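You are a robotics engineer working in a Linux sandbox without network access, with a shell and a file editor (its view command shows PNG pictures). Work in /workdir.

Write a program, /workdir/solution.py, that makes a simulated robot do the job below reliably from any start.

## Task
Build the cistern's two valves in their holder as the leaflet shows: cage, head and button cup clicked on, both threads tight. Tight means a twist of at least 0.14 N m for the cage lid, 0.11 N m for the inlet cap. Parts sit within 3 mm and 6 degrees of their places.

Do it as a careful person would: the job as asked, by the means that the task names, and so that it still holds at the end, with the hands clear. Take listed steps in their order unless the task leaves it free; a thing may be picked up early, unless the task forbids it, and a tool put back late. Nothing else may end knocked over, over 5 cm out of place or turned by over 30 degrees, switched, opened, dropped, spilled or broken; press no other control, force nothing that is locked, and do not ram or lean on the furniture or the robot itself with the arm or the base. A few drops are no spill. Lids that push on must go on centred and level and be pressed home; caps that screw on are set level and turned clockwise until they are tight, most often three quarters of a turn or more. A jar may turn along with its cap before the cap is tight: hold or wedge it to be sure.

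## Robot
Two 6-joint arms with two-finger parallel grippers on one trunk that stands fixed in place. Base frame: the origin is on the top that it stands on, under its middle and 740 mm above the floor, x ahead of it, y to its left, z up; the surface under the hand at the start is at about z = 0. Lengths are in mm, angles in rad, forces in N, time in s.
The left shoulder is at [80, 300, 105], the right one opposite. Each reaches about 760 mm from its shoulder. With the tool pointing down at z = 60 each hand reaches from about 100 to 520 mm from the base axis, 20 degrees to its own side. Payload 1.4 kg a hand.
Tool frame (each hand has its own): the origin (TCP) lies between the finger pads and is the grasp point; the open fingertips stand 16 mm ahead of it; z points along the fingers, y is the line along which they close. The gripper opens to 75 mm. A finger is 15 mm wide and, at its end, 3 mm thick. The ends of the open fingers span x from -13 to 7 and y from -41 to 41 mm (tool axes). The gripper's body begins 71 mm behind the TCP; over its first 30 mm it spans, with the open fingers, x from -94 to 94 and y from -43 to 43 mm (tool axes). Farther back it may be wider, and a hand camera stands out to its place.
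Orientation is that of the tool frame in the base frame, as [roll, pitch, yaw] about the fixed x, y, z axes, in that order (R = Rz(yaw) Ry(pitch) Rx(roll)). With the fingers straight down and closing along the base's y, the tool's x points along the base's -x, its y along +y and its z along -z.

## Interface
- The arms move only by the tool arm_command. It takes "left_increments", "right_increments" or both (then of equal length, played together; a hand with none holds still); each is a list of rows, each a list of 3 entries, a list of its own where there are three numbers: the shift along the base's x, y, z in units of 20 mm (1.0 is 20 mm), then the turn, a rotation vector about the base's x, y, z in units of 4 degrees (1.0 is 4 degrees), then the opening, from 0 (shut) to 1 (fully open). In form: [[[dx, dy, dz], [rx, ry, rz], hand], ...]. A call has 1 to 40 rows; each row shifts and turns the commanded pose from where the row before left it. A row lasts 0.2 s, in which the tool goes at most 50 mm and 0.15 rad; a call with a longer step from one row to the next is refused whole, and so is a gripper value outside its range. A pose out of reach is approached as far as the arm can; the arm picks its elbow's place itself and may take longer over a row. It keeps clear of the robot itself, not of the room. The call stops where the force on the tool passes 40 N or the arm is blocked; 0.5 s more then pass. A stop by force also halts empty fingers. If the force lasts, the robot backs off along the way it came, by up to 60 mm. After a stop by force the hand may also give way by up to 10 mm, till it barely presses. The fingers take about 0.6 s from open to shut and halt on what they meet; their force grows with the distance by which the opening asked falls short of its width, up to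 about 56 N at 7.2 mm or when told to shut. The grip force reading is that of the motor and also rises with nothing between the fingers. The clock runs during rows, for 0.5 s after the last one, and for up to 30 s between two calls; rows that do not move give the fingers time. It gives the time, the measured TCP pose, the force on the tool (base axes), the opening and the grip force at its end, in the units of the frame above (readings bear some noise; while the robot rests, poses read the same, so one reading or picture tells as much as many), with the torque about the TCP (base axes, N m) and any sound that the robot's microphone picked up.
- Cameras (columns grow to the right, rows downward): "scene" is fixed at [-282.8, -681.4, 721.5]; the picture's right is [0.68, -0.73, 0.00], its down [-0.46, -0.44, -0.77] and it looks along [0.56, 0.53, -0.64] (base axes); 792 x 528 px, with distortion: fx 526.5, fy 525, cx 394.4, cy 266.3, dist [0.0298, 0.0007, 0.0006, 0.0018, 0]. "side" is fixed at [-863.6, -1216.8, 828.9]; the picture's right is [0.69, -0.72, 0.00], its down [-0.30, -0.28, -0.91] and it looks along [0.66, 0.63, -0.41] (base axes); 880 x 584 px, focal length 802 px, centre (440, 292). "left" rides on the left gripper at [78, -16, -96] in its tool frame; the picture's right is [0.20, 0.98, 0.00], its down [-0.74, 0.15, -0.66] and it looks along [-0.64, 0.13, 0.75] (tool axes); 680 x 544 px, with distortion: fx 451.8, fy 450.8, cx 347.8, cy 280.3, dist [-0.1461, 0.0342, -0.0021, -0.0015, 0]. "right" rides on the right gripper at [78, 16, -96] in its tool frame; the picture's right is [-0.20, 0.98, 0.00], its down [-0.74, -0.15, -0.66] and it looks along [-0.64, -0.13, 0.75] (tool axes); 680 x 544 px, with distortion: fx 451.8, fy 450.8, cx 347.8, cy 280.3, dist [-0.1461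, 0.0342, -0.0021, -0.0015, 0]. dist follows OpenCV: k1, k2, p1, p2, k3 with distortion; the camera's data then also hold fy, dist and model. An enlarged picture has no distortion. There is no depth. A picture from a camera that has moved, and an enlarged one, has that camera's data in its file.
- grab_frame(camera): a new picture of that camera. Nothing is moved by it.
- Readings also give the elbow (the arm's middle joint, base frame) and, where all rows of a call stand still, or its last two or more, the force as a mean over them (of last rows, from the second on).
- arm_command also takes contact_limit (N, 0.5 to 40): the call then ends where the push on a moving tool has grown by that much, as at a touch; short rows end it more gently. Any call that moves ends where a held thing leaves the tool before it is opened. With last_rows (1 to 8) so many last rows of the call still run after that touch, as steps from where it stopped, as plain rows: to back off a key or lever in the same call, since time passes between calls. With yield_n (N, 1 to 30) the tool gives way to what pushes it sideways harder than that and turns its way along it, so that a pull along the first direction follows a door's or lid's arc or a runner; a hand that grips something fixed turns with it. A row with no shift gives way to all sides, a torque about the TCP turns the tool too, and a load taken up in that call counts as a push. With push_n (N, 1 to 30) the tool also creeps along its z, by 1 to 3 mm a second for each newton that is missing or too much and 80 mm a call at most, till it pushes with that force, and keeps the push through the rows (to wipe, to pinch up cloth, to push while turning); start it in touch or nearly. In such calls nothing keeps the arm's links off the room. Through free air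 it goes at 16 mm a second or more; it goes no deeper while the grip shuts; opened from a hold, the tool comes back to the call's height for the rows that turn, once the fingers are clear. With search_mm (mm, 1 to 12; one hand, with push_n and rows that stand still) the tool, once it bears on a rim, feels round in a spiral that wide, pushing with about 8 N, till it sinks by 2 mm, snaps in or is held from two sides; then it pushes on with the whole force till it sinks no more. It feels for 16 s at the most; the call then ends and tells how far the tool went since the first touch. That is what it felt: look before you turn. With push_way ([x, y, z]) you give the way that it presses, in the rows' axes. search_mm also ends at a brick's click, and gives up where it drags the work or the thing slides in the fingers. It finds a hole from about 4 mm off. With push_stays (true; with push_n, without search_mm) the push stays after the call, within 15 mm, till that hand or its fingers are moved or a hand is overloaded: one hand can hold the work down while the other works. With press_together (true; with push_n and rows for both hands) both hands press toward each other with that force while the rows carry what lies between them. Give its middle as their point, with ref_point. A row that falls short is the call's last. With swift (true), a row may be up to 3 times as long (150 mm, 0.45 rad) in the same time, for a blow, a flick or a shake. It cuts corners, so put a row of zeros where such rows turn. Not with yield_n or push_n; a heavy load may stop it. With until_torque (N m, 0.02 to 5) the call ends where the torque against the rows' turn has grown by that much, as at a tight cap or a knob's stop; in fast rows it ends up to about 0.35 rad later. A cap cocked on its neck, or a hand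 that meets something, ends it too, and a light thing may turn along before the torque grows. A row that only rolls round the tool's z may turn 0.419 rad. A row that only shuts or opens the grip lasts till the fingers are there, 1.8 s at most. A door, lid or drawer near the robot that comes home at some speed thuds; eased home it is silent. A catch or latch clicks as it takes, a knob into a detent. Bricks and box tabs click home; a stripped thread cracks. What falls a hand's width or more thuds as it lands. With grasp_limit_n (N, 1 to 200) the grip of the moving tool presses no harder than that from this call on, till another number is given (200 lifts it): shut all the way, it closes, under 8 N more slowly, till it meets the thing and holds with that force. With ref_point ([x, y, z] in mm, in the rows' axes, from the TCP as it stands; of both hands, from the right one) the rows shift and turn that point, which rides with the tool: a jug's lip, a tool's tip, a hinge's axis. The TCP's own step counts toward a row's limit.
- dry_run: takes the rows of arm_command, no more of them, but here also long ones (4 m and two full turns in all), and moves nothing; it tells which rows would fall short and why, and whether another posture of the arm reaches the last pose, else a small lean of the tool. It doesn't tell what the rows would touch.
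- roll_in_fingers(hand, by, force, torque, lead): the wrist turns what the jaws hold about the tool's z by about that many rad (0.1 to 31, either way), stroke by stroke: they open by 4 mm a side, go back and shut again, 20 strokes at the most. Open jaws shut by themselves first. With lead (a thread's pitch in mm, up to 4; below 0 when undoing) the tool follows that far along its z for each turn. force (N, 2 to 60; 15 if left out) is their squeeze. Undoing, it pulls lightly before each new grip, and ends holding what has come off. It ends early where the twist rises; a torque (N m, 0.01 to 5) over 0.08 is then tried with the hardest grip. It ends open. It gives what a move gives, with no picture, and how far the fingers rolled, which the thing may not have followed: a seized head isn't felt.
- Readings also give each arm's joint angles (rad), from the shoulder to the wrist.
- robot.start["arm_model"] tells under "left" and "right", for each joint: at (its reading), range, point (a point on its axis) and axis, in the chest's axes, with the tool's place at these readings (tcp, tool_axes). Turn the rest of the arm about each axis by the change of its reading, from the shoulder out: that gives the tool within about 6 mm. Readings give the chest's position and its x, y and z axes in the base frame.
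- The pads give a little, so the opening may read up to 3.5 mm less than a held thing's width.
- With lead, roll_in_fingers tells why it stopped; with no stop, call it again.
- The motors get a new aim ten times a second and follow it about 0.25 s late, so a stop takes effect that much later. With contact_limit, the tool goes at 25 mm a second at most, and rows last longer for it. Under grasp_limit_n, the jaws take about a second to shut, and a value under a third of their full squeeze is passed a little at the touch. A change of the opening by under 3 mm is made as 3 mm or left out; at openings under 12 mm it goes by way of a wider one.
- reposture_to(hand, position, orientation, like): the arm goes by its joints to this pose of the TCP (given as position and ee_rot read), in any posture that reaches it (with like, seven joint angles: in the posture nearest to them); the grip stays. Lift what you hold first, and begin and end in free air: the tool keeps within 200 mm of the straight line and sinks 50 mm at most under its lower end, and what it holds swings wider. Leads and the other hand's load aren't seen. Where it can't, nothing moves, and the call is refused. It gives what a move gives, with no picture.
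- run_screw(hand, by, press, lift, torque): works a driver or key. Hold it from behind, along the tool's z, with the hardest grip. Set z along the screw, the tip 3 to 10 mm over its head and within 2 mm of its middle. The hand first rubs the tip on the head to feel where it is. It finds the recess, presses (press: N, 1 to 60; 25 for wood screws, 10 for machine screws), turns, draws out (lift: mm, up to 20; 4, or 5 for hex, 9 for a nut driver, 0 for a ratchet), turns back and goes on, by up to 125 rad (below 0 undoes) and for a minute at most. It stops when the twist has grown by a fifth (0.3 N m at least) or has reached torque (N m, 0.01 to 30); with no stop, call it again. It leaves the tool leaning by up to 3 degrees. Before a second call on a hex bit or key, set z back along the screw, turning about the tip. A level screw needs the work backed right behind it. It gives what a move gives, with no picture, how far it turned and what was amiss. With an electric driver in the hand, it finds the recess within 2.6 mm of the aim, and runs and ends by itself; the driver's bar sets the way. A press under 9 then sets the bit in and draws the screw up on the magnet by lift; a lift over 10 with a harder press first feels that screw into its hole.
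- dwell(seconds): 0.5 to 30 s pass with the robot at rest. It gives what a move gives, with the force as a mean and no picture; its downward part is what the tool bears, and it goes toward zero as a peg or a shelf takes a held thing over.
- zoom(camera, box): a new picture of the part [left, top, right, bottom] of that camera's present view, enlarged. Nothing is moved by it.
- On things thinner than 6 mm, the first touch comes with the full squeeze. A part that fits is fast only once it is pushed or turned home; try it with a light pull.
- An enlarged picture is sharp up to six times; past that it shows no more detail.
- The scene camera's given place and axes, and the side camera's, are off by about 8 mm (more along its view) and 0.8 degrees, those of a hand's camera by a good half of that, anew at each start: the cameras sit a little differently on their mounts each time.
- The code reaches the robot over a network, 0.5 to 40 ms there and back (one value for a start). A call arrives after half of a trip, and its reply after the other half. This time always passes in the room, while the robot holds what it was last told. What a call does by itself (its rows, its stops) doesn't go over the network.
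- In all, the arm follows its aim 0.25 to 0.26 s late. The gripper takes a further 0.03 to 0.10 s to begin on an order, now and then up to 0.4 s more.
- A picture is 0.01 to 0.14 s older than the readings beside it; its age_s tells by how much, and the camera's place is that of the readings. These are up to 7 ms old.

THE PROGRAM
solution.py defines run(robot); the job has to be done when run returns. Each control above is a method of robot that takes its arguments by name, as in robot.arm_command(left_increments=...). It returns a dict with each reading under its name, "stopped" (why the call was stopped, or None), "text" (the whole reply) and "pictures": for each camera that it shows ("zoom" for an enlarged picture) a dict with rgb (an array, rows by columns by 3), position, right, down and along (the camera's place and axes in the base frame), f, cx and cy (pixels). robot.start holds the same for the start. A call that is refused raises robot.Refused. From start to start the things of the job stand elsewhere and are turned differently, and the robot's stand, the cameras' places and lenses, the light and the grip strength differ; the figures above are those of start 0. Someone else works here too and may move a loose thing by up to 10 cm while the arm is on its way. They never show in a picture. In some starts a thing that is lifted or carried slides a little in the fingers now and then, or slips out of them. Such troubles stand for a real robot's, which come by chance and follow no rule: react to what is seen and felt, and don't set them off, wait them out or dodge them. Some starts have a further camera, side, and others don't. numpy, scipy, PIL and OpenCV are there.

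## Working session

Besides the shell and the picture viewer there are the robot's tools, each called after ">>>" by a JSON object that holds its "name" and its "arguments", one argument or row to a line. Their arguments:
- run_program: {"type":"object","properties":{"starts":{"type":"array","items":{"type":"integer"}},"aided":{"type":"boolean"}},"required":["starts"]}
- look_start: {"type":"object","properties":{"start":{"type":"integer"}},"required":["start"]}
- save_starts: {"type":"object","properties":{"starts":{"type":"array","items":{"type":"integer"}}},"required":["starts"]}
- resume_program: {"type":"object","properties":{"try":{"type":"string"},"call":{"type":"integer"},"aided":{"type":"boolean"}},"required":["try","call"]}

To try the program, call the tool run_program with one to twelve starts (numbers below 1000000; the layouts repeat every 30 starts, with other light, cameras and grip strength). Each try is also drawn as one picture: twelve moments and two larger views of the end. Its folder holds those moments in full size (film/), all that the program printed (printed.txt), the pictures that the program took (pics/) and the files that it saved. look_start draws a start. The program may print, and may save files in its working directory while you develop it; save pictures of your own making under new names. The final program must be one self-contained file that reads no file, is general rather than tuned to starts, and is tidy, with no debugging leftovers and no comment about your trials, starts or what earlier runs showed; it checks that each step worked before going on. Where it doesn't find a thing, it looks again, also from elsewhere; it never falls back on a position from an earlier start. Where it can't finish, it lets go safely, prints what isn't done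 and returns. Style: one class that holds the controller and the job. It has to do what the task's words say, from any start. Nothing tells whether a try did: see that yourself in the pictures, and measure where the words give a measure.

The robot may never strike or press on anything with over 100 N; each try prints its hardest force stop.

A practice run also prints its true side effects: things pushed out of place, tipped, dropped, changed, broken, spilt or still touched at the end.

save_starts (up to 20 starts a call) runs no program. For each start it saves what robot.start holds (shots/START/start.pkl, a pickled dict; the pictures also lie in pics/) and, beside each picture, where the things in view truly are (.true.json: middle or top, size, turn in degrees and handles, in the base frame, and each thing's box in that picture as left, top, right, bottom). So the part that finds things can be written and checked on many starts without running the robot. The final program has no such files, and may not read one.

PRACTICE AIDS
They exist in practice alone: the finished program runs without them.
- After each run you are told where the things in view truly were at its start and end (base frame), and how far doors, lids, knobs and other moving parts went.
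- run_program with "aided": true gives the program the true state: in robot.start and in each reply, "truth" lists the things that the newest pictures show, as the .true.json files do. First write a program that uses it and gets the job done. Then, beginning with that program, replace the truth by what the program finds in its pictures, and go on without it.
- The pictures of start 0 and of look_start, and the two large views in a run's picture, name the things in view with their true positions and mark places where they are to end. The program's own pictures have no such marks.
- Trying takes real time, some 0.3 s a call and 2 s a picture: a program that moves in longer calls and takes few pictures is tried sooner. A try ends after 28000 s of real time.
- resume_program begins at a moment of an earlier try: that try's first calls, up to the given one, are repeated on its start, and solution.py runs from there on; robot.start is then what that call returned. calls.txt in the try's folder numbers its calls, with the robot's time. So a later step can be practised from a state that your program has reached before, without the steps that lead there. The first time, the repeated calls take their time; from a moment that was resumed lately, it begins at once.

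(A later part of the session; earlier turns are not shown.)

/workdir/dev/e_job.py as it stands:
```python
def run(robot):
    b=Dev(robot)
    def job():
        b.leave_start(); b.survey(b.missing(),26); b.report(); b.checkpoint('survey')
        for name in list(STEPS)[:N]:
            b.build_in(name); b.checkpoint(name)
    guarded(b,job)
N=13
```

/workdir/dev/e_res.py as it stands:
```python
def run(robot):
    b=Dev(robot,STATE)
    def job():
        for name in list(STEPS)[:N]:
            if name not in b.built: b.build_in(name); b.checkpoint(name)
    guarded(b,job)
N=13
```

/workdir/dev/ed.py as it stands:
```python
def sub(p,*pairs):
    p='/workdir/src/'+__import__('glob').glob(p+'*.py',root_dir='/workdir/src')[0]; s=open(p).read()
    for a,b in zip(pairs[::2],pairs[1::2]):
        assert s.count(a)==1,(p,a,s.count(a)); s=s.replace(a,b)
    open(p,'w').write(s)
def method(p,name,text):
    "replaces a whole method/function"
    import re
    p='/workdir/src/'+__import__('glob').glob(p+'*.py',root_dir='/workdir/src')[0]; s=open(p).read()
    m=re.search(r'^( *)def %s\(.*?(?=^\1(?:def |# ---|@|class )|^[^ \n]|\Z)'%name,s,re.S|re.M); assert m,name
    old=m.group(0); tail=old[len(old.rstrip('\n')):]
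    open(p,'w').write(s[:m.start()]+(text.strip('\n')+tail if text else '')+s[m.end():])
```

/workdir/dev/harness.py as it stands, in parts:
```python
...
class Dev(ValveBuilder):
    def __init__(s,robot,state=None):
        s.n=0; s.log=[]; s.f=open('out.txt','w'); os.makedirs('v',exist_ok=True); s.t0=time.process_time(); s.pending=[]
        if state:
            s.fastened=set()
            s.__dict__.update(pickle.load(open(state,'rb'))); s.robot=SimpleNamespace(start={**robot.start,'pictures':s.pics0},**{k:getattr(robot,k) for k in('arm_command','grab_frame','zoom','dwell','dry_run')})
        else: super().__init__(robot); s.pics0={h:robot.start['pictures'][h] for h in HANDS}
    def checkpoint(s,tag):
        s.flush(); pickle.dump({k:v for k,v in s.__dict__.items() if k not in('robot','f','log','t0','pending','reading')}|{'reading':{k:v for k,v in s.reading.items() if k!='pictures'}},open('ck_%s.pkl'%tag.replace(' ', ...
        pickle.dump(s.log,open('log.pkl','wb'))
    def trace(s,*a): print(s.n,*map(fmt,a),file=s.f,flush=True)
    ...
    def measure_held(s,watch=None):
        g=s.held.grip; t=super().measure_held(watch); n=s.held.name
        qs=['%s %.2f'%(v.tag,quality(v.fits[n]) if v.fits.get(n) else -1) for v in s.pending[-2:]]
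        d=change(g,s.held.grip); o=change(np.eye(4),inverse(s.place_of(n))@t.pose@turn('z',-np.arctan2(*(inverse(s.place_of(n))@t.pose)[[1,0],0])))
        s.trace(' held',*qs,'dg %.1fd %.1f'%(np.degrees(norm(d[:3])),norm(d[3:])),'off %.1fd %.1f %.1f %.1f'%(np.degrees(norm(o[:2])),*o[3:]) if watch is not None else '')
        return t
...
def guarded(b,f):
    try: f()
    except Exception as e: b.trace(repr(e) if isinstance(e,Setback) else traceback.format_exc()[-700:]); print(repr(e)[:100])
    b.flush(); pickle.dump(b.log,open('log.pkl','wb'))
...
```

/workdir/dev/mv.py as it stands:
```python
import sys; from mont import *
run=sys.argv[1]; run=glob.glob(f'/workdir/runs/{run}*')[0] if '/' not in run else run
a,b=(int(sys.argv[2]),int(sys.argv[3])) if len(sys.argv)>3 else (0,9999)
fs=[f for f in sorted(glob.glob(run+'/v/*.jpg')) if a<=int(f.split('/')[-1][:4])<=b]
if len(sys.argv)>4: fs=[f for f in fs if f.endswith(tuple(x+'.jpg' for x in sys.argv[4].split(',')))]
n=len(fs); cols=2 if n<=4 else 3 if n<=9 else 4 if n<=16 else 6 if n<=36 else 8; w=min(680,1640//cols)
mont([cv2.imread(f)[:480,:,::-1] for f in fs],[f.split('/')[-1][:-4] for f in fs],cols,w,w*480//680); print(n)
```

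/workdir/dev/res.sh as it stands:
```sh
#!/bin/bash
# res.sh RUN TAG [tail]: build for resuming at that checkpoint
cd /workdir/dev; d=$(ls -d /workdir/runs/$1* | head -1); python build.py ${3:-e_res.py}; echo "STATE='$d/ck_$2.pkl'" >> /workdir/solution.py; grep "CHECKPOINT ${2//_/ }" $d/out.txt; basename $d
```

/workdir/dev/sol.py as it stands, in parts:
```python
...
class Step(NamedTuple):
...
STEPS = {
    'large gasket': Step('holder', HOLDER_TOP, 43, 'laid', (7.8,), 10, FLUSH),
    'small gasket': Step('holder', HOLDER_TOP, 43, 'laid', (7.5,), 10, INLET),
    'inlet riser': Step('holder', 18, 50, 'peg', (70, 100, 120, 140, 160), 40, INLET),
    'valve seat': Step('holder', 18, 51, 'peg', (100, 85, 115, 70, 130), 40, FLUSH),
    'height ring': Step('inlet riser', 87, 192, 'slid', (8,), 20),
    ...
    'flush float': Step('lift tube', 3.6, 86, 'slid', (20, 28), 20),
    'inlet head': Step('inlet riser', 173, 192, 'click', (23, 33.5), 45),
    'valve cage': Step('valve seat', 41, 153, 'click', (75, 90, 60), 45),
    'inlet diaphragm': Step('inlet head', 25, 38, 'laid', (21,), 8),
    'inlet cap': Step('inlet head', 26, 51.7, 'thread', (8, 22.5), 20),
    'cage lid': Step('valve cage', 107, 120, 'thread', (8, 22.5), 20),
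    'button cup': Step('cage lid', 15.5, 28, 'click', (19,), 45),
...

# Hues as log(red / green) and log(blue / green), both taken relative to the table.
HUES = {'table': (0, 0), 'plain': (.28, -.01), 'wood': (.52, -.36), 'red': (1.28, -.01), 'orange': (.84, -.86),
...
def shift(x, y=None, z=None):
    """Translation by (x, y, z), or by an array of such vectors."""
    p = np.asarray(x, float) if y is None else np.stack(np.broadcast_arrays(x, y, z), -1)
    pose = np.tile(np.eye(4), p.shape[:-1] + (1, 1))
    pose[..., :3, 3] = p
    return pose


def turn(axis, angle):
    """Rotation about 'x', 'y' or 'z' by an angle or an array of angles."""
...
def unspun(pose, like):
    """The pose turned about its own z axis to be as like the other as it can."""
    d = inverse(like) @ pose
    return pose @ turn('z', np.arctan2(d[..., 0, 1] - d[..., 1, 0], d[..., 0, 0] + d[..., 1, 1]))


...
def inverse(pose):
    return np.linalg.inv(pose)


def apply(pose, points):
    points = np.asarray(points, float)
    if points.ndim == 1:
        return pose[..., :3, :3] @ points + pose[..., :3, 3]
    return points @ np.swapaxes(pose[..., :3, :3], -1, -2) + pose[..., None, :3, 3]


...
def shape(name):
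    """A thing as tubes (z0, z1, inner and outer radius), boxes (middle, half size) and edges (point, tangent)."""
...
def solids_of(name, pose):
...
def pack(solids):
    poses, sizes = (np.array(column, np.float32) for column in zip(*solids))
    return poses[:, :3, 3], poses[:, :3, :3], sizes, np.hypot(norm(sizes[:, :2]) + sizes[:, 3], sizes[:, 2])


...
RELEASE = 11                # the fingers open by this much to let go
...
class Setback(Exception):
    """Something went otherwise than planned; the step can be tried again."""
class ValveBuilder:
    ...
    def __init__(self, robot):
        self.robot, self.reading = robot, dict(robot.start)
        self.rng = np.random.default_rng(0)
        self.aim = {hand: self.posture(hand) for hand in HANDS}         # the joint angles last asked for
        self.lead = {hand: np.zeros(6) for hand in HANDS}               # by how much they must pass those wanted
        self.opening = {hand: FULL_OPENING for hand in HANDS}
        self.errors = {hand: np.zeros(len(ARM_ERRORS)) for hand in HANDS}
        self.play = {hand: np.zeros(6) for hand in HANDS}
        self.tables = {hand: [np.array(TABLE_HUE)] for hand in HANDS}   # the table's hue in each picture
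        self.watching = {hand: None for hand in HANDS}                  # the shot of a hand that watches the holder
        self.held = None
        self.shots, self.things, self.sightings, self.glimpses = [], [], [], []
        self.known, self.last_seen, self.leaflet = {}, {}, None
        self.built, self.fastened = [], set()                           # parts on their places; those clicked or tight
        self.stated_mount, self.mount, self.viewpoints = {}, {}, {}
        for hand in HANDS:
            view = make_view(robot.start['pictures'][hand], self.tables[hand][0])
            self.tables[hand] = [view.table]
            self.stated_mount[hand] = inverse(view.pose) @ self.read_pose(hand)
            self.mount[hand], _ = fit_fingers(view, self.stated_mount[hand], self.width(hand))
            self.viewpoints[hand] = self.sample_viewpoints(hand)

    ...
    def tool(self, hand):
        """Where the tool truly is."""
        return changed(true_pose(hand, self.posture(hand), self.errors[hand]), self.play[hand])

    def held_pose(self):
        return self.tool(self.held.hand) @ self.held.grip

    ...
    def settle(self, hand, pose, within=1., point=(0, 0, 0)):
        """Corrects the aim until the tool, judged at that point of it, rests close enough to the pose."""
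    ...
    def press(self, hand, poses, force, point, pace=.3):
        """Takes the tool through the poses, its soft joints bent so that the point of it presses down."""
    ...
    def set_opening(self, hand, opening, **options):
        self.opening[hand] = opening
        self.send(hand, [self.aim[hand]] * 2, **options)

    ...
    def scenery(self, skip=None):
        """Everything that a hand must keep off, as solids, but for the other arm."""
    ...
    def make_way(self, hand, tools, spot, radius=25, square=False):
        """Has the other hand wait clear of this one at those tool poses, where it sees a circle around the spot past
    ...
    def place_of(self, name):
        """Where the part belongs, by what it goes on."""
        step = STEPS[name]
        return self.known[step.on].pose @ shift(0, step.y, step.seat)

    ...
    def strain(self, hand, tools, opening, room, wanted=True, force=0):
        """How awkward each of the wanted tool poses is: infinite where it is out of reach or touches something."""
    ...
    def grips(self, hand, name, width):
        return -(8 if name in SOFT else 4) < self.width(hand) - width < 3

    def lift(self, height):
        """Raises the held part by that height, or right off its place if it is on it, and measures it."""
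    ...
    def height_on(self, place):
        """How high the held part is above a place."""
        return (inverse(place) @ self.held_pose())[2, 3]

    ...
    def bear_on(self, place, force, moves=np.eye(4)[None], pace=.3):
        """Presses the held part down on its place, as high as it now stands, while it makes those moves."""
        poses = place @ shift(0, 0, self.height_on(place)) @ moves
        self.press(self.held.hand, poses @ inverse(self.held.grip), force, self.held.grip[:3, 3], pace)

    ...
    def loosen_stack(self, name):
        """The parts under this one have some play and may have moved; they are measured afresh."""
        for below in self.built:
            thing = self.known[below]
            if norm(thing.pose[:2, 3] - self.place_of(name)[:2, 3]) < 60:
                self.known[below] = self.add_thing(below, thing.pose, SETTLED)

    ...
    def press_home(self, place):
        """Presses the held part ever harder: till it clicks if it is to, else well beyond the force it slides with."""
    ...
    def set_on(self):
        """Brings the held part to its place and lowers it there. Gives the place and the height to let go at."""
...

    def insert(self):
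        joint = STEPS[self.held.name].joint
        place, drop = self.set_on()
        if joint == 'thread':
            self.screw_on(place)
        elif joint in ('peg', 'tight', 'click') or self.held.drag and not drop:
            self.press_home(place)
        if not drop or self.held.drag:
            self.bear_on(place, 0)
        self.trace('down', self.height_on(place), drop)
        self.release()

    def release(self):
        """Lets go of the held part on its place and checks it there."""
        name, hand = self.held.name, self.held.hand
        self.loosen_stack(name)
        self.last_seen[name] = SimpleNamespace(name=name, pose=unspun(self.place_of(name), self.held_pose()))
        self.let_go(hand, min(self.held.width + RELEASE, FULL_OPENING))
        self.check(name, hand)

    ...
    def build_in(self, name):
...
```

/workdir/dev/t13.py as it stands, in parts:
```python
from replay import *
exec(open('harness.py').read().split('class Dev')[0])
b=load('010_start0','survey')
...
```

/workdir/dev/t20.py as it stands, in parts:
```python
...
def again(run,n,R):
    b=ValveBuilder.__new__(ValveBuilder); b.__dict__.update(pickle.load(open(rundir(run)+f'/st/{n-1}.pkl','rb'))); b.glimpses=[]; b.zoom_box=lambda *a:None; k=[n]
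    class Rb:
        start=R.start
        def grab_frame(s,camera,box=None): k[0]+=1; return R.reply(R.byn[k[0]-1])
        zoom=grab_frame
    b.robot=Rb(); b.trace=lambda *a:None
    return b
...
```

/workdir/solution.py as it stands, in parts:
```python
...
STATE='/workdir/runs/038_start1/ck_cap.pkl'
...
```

```bash
cd /workdir; cut -c1-200 runs/039*/out.txt | tail -60
```

```text
735 plan cage lid cost 1.5 right h8 t45 open 75 rest None
749 gripped 54.40 56.00 18.20
751  held r 0.65 dg 0.3d 0.4 
754  held r 0.64 lz 0.69 dg 8.2d 7.2 off 8.0d 1.5 -3.8 29.6
757  held r 0.56 lz 0.62 dg 0.4d 0.3 off 0.2d 1.3 0.9 36.8
764  held r 0.48 lz 0.75 dg 6.9d 3.5 off 7.2d 1.8 2.1 18.4
767  held r 0.62 lz 0.77 dg 0.8d 0.9 off 0.9d 0.3 1.2 17.7
770  held r 0.65 lz 0.76 dg 0.3d 0.2 off 0.5d 1.0 0.5 17.5
771   lower 0 [ 0.3 -0.4 13. ] 54.40
772   lower 0 [0.4 0.7 8.6] 54.40
773   lower 0 [-0.2  0.6  5.9] 54.40
774   lower 0 [0.9 0.8 5.7] 54.40
774 CHECKPOINT thread lid t898 c9
774 free ..########################...............
774 -90 30
781 84 3 10 [0.09, 0.05, 0.03, 0.03, 0.06, 0.03, 0.07] h 4.88 g 18.50
786 regrip 54.40 12.90
796 204 3 10 [0.04, 0.08, 0.06, 0.09, 0.08, 0.05, 0.06, 0.12, 0.08, 0.07] h 4.48 g 12.50
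800 regrip 55.40 13.20
810 324 3 10 [0.05, 0.11, 0.09, 0.06, 0.1, 0.11, 0.09, 0.07, 0.05, 0.05] h 3.93 g 13.60
815 regrip 55.20 12.80
825 444 3 10 [0.09, 0.08, 0.05, 0.08, 0.14, 0.06, 0.09, 0.1, 0.12, 0.09] h 2.75 g 13.00
832 regrip 54.60 11.60
842 564 3 10 [0.09, 0.07, 0.1, 0.06, 0.07, 0.03, 0.09, 0.11, 0.07, -0.0] h 2.76 g 11.70
847 regrip 55.40 13.30
857 684 3 10 [0.09, 0.05, 0.13, 0.1, 0.02, 0.07, 0.1, 0.08, 0.08, 0.07] h 3.16 g 12.80
861 regrip 55.20 13.20
871 804 3 10 [0.11, 0.22, 0.24, 0.24, 0.27, 0.22, 0.28, 0.24, 0.29, 0.24] h -6.88 g 8.90
877 regrip 55.40 8.90
887 924 3 10 [0.34, 0.36, 0.27, 0.26, 0.24, 0.16, 0.19, 0.22, 0.36, 0.18] h -18.35 g 9.20
892 regrip 55.60 10.10
902 1044 3 10 [0.32, 0.23, 0.43, 0.27, 0.32, 0.19, 0.39, 0.29, 0.41, 0.3] h -28.79 g 7.60
905 Traceback (most recent call last):
  File "solution.py", line 2008, in guarded
    try: f()
         ~^^
  File "solution.py", line 2048, in <lambda>
    guarded(b,lambda: b.build_in('cage lid'))
                      ~~~~~~~~~~^^^^^^^^^^^^
  File "solution.py", line 1945, in build_in
    self.insert()
    ~~~~~~~~~~~^^
  File "solution.py", line 1845, in insert
    self.screw_on(place)
    ~~~~~~~~~~~~~^^^^^^^
  File "solution.py", line 2044, in lid
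    s.checkpoint('thread lid'); thread_test(s,[(3,10)]*9); raise KeyError('end')
                                                           ^^^^^^^^^^^^^^^^^^^^^
KeyError: 'end'
```

```bash
cd /workdir/dev; export OMP_NUM_THREADS=1
python - <<'EOF'
from ed import *
method('7','screw_on','''
    def twist_on(self):
        """The torque with which the held part resists a clockwise turn, along with the joints' friction."""
        hand = self.held.hand
        lever = (self.tool(hand) - self.held_pose())[:3, 3] / 1000
        return (self.reading[hand + '_moment'] + np.cross(lever, self.reading[hand + '_ft_force']))[2]

    def strokes(self, way):
        """Turns the held cap, clockwise if the way is -1, in strokes between which the open fingers swing back. Yields
        a function that makes the next step of so many degrees under a force."""
        held, hand = self.held, self.held.hand
        place, opening = unspun(self.place_of(held.name), self.held_pose()), held.width + RELEASE
        angles = way * np.radians(np.arange(-120, 121, 6))
        tools = place @ turn('z', angles) @ shift(0, 0, 2) @ inverse(held.grip)
        free = np.isfinite(self.strain(hand, tools, opening, pack(self.scenery() + solids_of(held.name, place))))
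        last = 20 + min(np.cumprod(free[21:]).sum(), 15)
        first = max(20 - np.cumprod(free[19::-1]).sum(), last - 22)
        if last - first < 4:
            raise Setback('there is no room to turn it')
        self.make_way(hand, tools[[20, *range(first, last, 4), last]], place[:3, 3])
        now, stride, force = 20, 4, 3
        while True:
            if last - now < 2:
                self.bear_on(place, 0, turn('z', angles[[now]]))
                back = shift(0, 0, max(self.height_on(place), 0)) @ tools[first:now][::-1] @ shift(0, 0, 0)
                self.set_opening(hand, opening)
                self.press(hand, back, 0, (0, 0, 0), 1)
                self.settle(hand, back[-1], 1.5)
                self.set_opening(hand, 0, grasp_limit_n=STEPS[held.name].force)
                if not self.grips(hand, held.name, held.width):
                    raise Setback('the fingers missed it')
                now = first
            now, before = min(now + stride, last), now
            self.bear_on(place, force, turn('z', angles[before + 1:now + 1]), 1)
            stride, force = yield 6 * (now - before)
''')
EOF
echo
```

```text
(no output)
```

```bash
cd /workdir/dev; export OMP_NUM_THREADS=1; python - <<'EOF'
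from ed import *
method('7','strokes','''
    def regrip(self, tools):
        """Lets go of the cap, swings the fingers round it through those poses and takes it again."""
        held, hand = self.held, self.held.hand
        place = unspun(self.place_of(held.name), self.held_pose())
        self.bear_on(place, 0)
        raised = shift(0, 0, max(self.height_on(place), 0))
        self.set_opening(hand, held.width + RELEASE)
        self.press(hand, raised @ tools, 0, (0, 0, 0), 1)
        self.settle(hand, raised @ tools[-1], 1.6)
        self.set_opening(hand, 0, grasp_limit_n=STEPS[held.name].force)
        held.grip = inverse(self.tool(hand)) @ unspun(place @ raised, self.held_pose())
        if not self.grips(hand, held.name, held.width):
            raise Setback('the fingers missed it')

    def turn_cap(self, way, most):
        """Turns the held cap in strokes by at most that angle, clockwise if the way is -1. Tells whether it got tight:
        whether the twist has risen over that of the free run by much more than is asked, or by well more for long."""
        name, hand = self.held.name, self.held.hand
        place, spins = unspun(self.place_of(name), self.held_pose()), turn('z', way * np.arange(-20, 21) * .1)
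        tools = place @ spins @ inverse(self.held.grip)
        room = pack(self.scenery() + solids_of(name, place))
        free = np.isfinite(self.strain(hand, shift(0, 0, 2) @ tools, self.held.width + RELEASE, room))
        last = 20 + min(np.cumprod(free[21:]).sum(), 16)
        first = max(20 - np.cumprod(free[19::-1]).sum(), last - 22)
        if last - first < 4:
            raise Setback('there is no room to turn it')
        self.make_way(hand, tools[[20, *range(first, last, 4), last]], place[:3, 3])
        now, twists, rise = 20, self.twists.setdefault(name, []), np.zeros(1)
        while most > 0:
            if last - now < 2:
                self.regrip(tools[first:now][::-1])
                now = first
            stride, force = (2, 1) if rise[-1] > .05 else (4, 3 * (way < 0))
            stride = min(stride, last - now)
            self.bear_on(place, force, spins[now + 1:now + stride + 1], 1)
            now, most = now + stride, most - stride * .1
            if way < 0:
                twists.append(self.twist_on())
                rise = np.array(twists[-5:]) - (np.percentile(twists, 40) if len(twists) > 8 else FREE_TWIST)
                if rise[-2:].sum() > 2 * 1.8 * TIGHT[name] or rise.sum() > 5 * 1.35 * TIGHT[name]:
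                    return True
        return False

    def screw_on(self):
        """Screws the held cap tight. If it jams on the way it is cocked, and is screwed off again."""
        name = self.held.name
        self.checkpoint('thread ' + name)
        tight = self.turn_cap(-1, 25)
        self.trace('twists', np.round(self.twists[name], 2).tolist())
        self.bear_on(unspun(self.place_of(name), self.held_pose()), 0)
        self.loosen_stack(name)
        self.measure_held(apply(self.place_of(name), shape(name).middle))
        if self.height_on(self.place_of(name)) > 3.2:
            self.turn_cap(1, 7)
            del self.twists[name]
            self.lift(0)
            raise Setback('the thread does not take')
        if tight:
            self.fastened.add(name)
''')
method('7','insert','''
    def insert(self):
        joint = STEPS[self.held.name].joint
        place, drop = self.set_on()
        if joint == 'thread':
            self.screw_on()
            return self.release()
        if joint in ('peg', 'tight', 'click') or self.held.drag and not drop:
            self.press_home(place)
        if not drop or self.held.drag:
            self.bear_on(place, 0)
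        self.trace('down', self.height_on(place), drop)
        self.release()
''')
sub('1',"# Hues as log","TIGHT = {'inlet cap': .11, 'cage lid': .14}         # the twist that is asked for, N m\nFREE_TWIST = .08                                    # what is felt as a rule while a cap runs free\n\n# Hues as log",
 "'thread', (8, 22.5), 20),\n    'cage lid'","'thread', (8, 22.5), 17),\n    'cage lid'",
 "'inlet head': Step('inlet riser', 173,","'inlet head': Step('inlet riser', 173.7,",
 "Step('inlet head', 25, 38, 'laid'","Step('inlet head', 25.7, 38, 'laid'",
 "Step('inlet head', 26, 51.7, 'thread'","Step('inlet head', 26.5, 52.4, 'thread'",
 "Step('valve cage', 107, 120, 'thread', (8, 22.5), 20)","Step('valve cage', 107.4, 120, 'thread', (8, 22.5), 17)")
sub('4',"        self.stated_mount, self.mount, self.viewpoints","        self.twists = {}                                                # what was felt while each cap was turned\n        self.stated_mount, self.mount, self.viewpoints")
s=open('harness.py').read().replace("s.fastened=set()\n","s.fastened=set(); s.twists={}\n"); open('harness.py','w').write(s)
for f in ('e_res.py','e_job.py'):
    s=open(f).read().replace('N=13','N=17'); open(f,'w').write(s)
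EOF
cat > e_thr.py <<'EOF'
def run(robot):
    b=Dev(robot,STATE)
    def job():
        b.screw_on(); b.release(); b.checkpoint('cage lid')
        for name in list(STEPS):
            if name not in b.built: b.build_in(name); b.checkpoint(name)
    guarded(b,job)
EOF
bash res.sh 039_start1 thread_lid e_thr.py; python mv.py 039 750 770 r >/dev/null 2>&1; cp ../pics/m1.png ../pics/m2.png; python mv.py 039 750 770 lz
```

```text
774 CHECKPOINT thread lid t898 c9
039_start1
5
```

>>> {"name": "resume_program", "arguments": {
  "try": "039_start1",
  "call": 774
}}

```text
start 1: the program ran to its end; ended at 1107 s after 170 calls; force stops 0; side effects: none; picture: runs/040_start1/film.png
truly, at the start (base frame, mm): large gasket middle [439.0, -8.0, 6.0], turned -25.0 degrees; valve seat middle [575.0, -87.0, 77.0], turned 14.0 degrees; flush seal middle [185.0, -280.0, 8.0], turned 12.0 degrees; lift tube middle [160.0, 65.0, 43.0], turned 37.0 degrees; flush float middle [233.0, -199.0, 18.0], turned 161.0 degrees; full flush ring middle [486.0, -188.0, 11.0], turned -62.0 degrees; half flush stud middle [74.0, -108.0, 16.0], turned 153.0 degrees; small gasket middle [216.0, -353.0, 5.0], turned 52.0 degrees; inlet riser middle [475.0, -504.0, 16.0], turned -174.0 degrees; height ring middle [242.0, -640.0, 7.0], turned -179.0 degrees; inlet float middle [286.0, -279.0, 24.0], turned 101.0 degrees; inlet diaphragm middle [467.0, -756.0, 14.0], turned 159.0 degrees; valve cage middle [204.0, -94.0, 28.0], turned 176.0 degrees; cage lid middle [431.0, 186.0, 14.0], turned 175.0 degrees; button cup middle [327.0, -44.0, 14.0], turned -118.0 degrees; inlet head middle [331.0, -564.0, 19.0], turned -142.0 degrees
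truly, at the end (base frame, mm): large gasket middle [390.0, -256.0, 46.0], turned -82.0 degrees; valve seat middle [390.0, -255.0, 95.0], turned -1.0 degrees; flush seal middle [390.0, -255.0, 77.0], turned -20.0 degrees; lift tube middle [390.0, -255.0, 128.0], turned -29.0 degrees; flush float middle [389.0, -256.0, 107.0], turned 95.0 degrees; full flush ring middle [391.0, -255.0, 209.0], turned -53.0 degrees; half flush stud middle [391.0, -256.0, 214.0], turned 132.0 degrees; small gasket middle [390.0, -390.0, 45.0], turned 35.0 degrees; inlet riser middle [390.0, -390.0, 114.0], turned -4.0 degrees; height ring middle [390.0, -391.0, 112.0], turned -177.0 degrees; inlet float middle [390.0, -391.0, 143.0], turned 28.0 degrees; valve cage middle [390.0, -255.0, 119.0], turned 149.0 degrees; cage lid middle [390.0, -255.0, 181.0], turned -172.0 degrees; button cup middle [390.0, -255.0, 197.0], turned -123.0 degrees; inlet head middle [390.0, -390.0, 211.0], turned 112.0 degrees; inlet cap middle [390.0, -390.0, 234.0], turned 136.0 degrees
```

```bash
cd /workdir; cut -c1-260 runs/040*/out.txt | tail -70
```

```text
774 CHECKPOINT thread cage lid t898 c0
835 twists [0.09, 0.05, 0.1, 0.09, 0.14, 0.09, 0.1, 0.05, 0.05, 0.1, 0.08, 0.08, 0.08, 0.11, 0.1, 0.06, 0.12, 0.07, 0.11, 0.07, 0.1, 0.1, 0.04, 0.08, 0.12, 0.08, 0.08, 0.07, 0.1, 0.07, 0.08, 0.07, 0.17, 0.29, 0.34, 0.45]
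838  held r 0.66 lz 0.80 dg 0.9d 2.6 off 0.2d -0.1 0.6 0.6
842 check 0.73 0.78
842   off deg[ 0.2 -0.1  0. ] mm[-0.2  0.4  0.4]
842 CHECKPOINT cage lid t1000 c3
842 plan button cup cost 0.5 right h19 t45 open 74 rest None
851 gripped 48.70 50.00 49.10
853  held r 0.44 dg 0.0d 0.0 
856  held r 0.52 lz 0.67 dg 0.5d 1.4 off 1.0d -2.2 0.2 36.4
861  held r 0.55 lz 0.73 dg 0.3d 0.1 off 0.2d -1.8 -2.1 15.8
864  held r 0.54 lz 0.81 dg 0.1d 0.1 off 0.1d -1.2 -0.1 15.9
867  held r 0.54 lz 0.75 dg 0.2d 0.8 off 0.2d -0.5 -0.6 16.3
868   lower 0 [-0.1  0.  11.5] 48.70
869   lower 0 [ 0.2 -0.6  6.8] 48.70
870   lower 0 [ 0.2 -0.2  2.5] 48.70
871   lower 0 [ 0.7 -0.1  1.1] 48.70
872   press 4.50 0.26 [0.7 0.4 5.9]
873   press 8.50 -0.96 [0.6 0.4 9.2]
874   press 12.50 -3.05 [-1.1  0.3 11.2]
875   press 16.50 -6.46 [ 0.8 -0.4 15.8]
876 TEXT heard: snap
876   press 20.50 -10.47 [-1.2  0.1 17.8]
878 down 0.04 0.00
882 check 0.74 0.78
882   off deg[-0.9  0.2  0. ] mm[ 0.1  0.1 -0.1]
882 CHECKPOINT button cup t1042 c12
882 plan full flush ring cost 1.8 right h19 t45 open 66 rest None
889 gripped 40.70 42.00 17.10
891  held r 0.61 dg 1.7d 0.5 
894  held r 0.69 lz 0.85 dg 1.4d 0.5 off 1.5d 0.6 -1.3 37.0
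899  held r 0.72 lz 0.89 dg 0.1d 0.0 off 0.3d 0.1 -1.8 15.6
902  held r 0.73 lz 0.90 dg 0.0d 0.2 off 0.3d -0.1 -0.8 15.7
903   lower 0 [ 0.4 -0.9  9.7] 40.70
904   lower 0 [ 0.7 -1.   3.5] 40.70
905   lower 0 [ 1.6 -1.1  1. ] 40.70
906   lower 0.00 [ 1.9 -0.6  1. ] 40.70
907 down 1.27 0.00
911 check 0.64 0.92
911   off deg[-0.3  0.3 -0. ] mm[0.1 0.4 0.4]
911 CHECKPOINT full flush ring t1072 c17
911 plan half flush stud cost 1.8 right h28 t45 open 42 rest None
919 gripped 16.80 17.80 10.60
921  held r 0.79 dg 0.1d 0.1 
924  held r 0.83 lz 0.80 dg 0.4d 0.7 off 0.6d 2.6 -2.3 43.7
930  held r 0.76 lz 0.80 dg 0.3d 0.5 off 0.1d -0.3 -1.5 26.9
933  held r 0.76 lz 0.80 dg 0.2d 0.1 off 0.1d 0.1 -1.3 26.6
936  held r 0.79 lz 0.79 dg 0.1d 0.1 off 0.1d 0.0 -1.2 26.6
937   lower 0 [ 0.5 -0.8 21.5] 16.80
938   lower 0 [ 0.5 -0.8 17.1] 16.80
939   lower 0 [ 1.4 -0.5 11.9] 16.80
940   lower 0 [ 0.8 -0.5  0.9] 16.80
940 down 0.91 2.50
944 check 0.79 0.70
944   off deg[0.1 0.4 0. ] mm[-0.  -0.2 -0. ]
944 CHECKPOINT half flush stud t1106 c25
```

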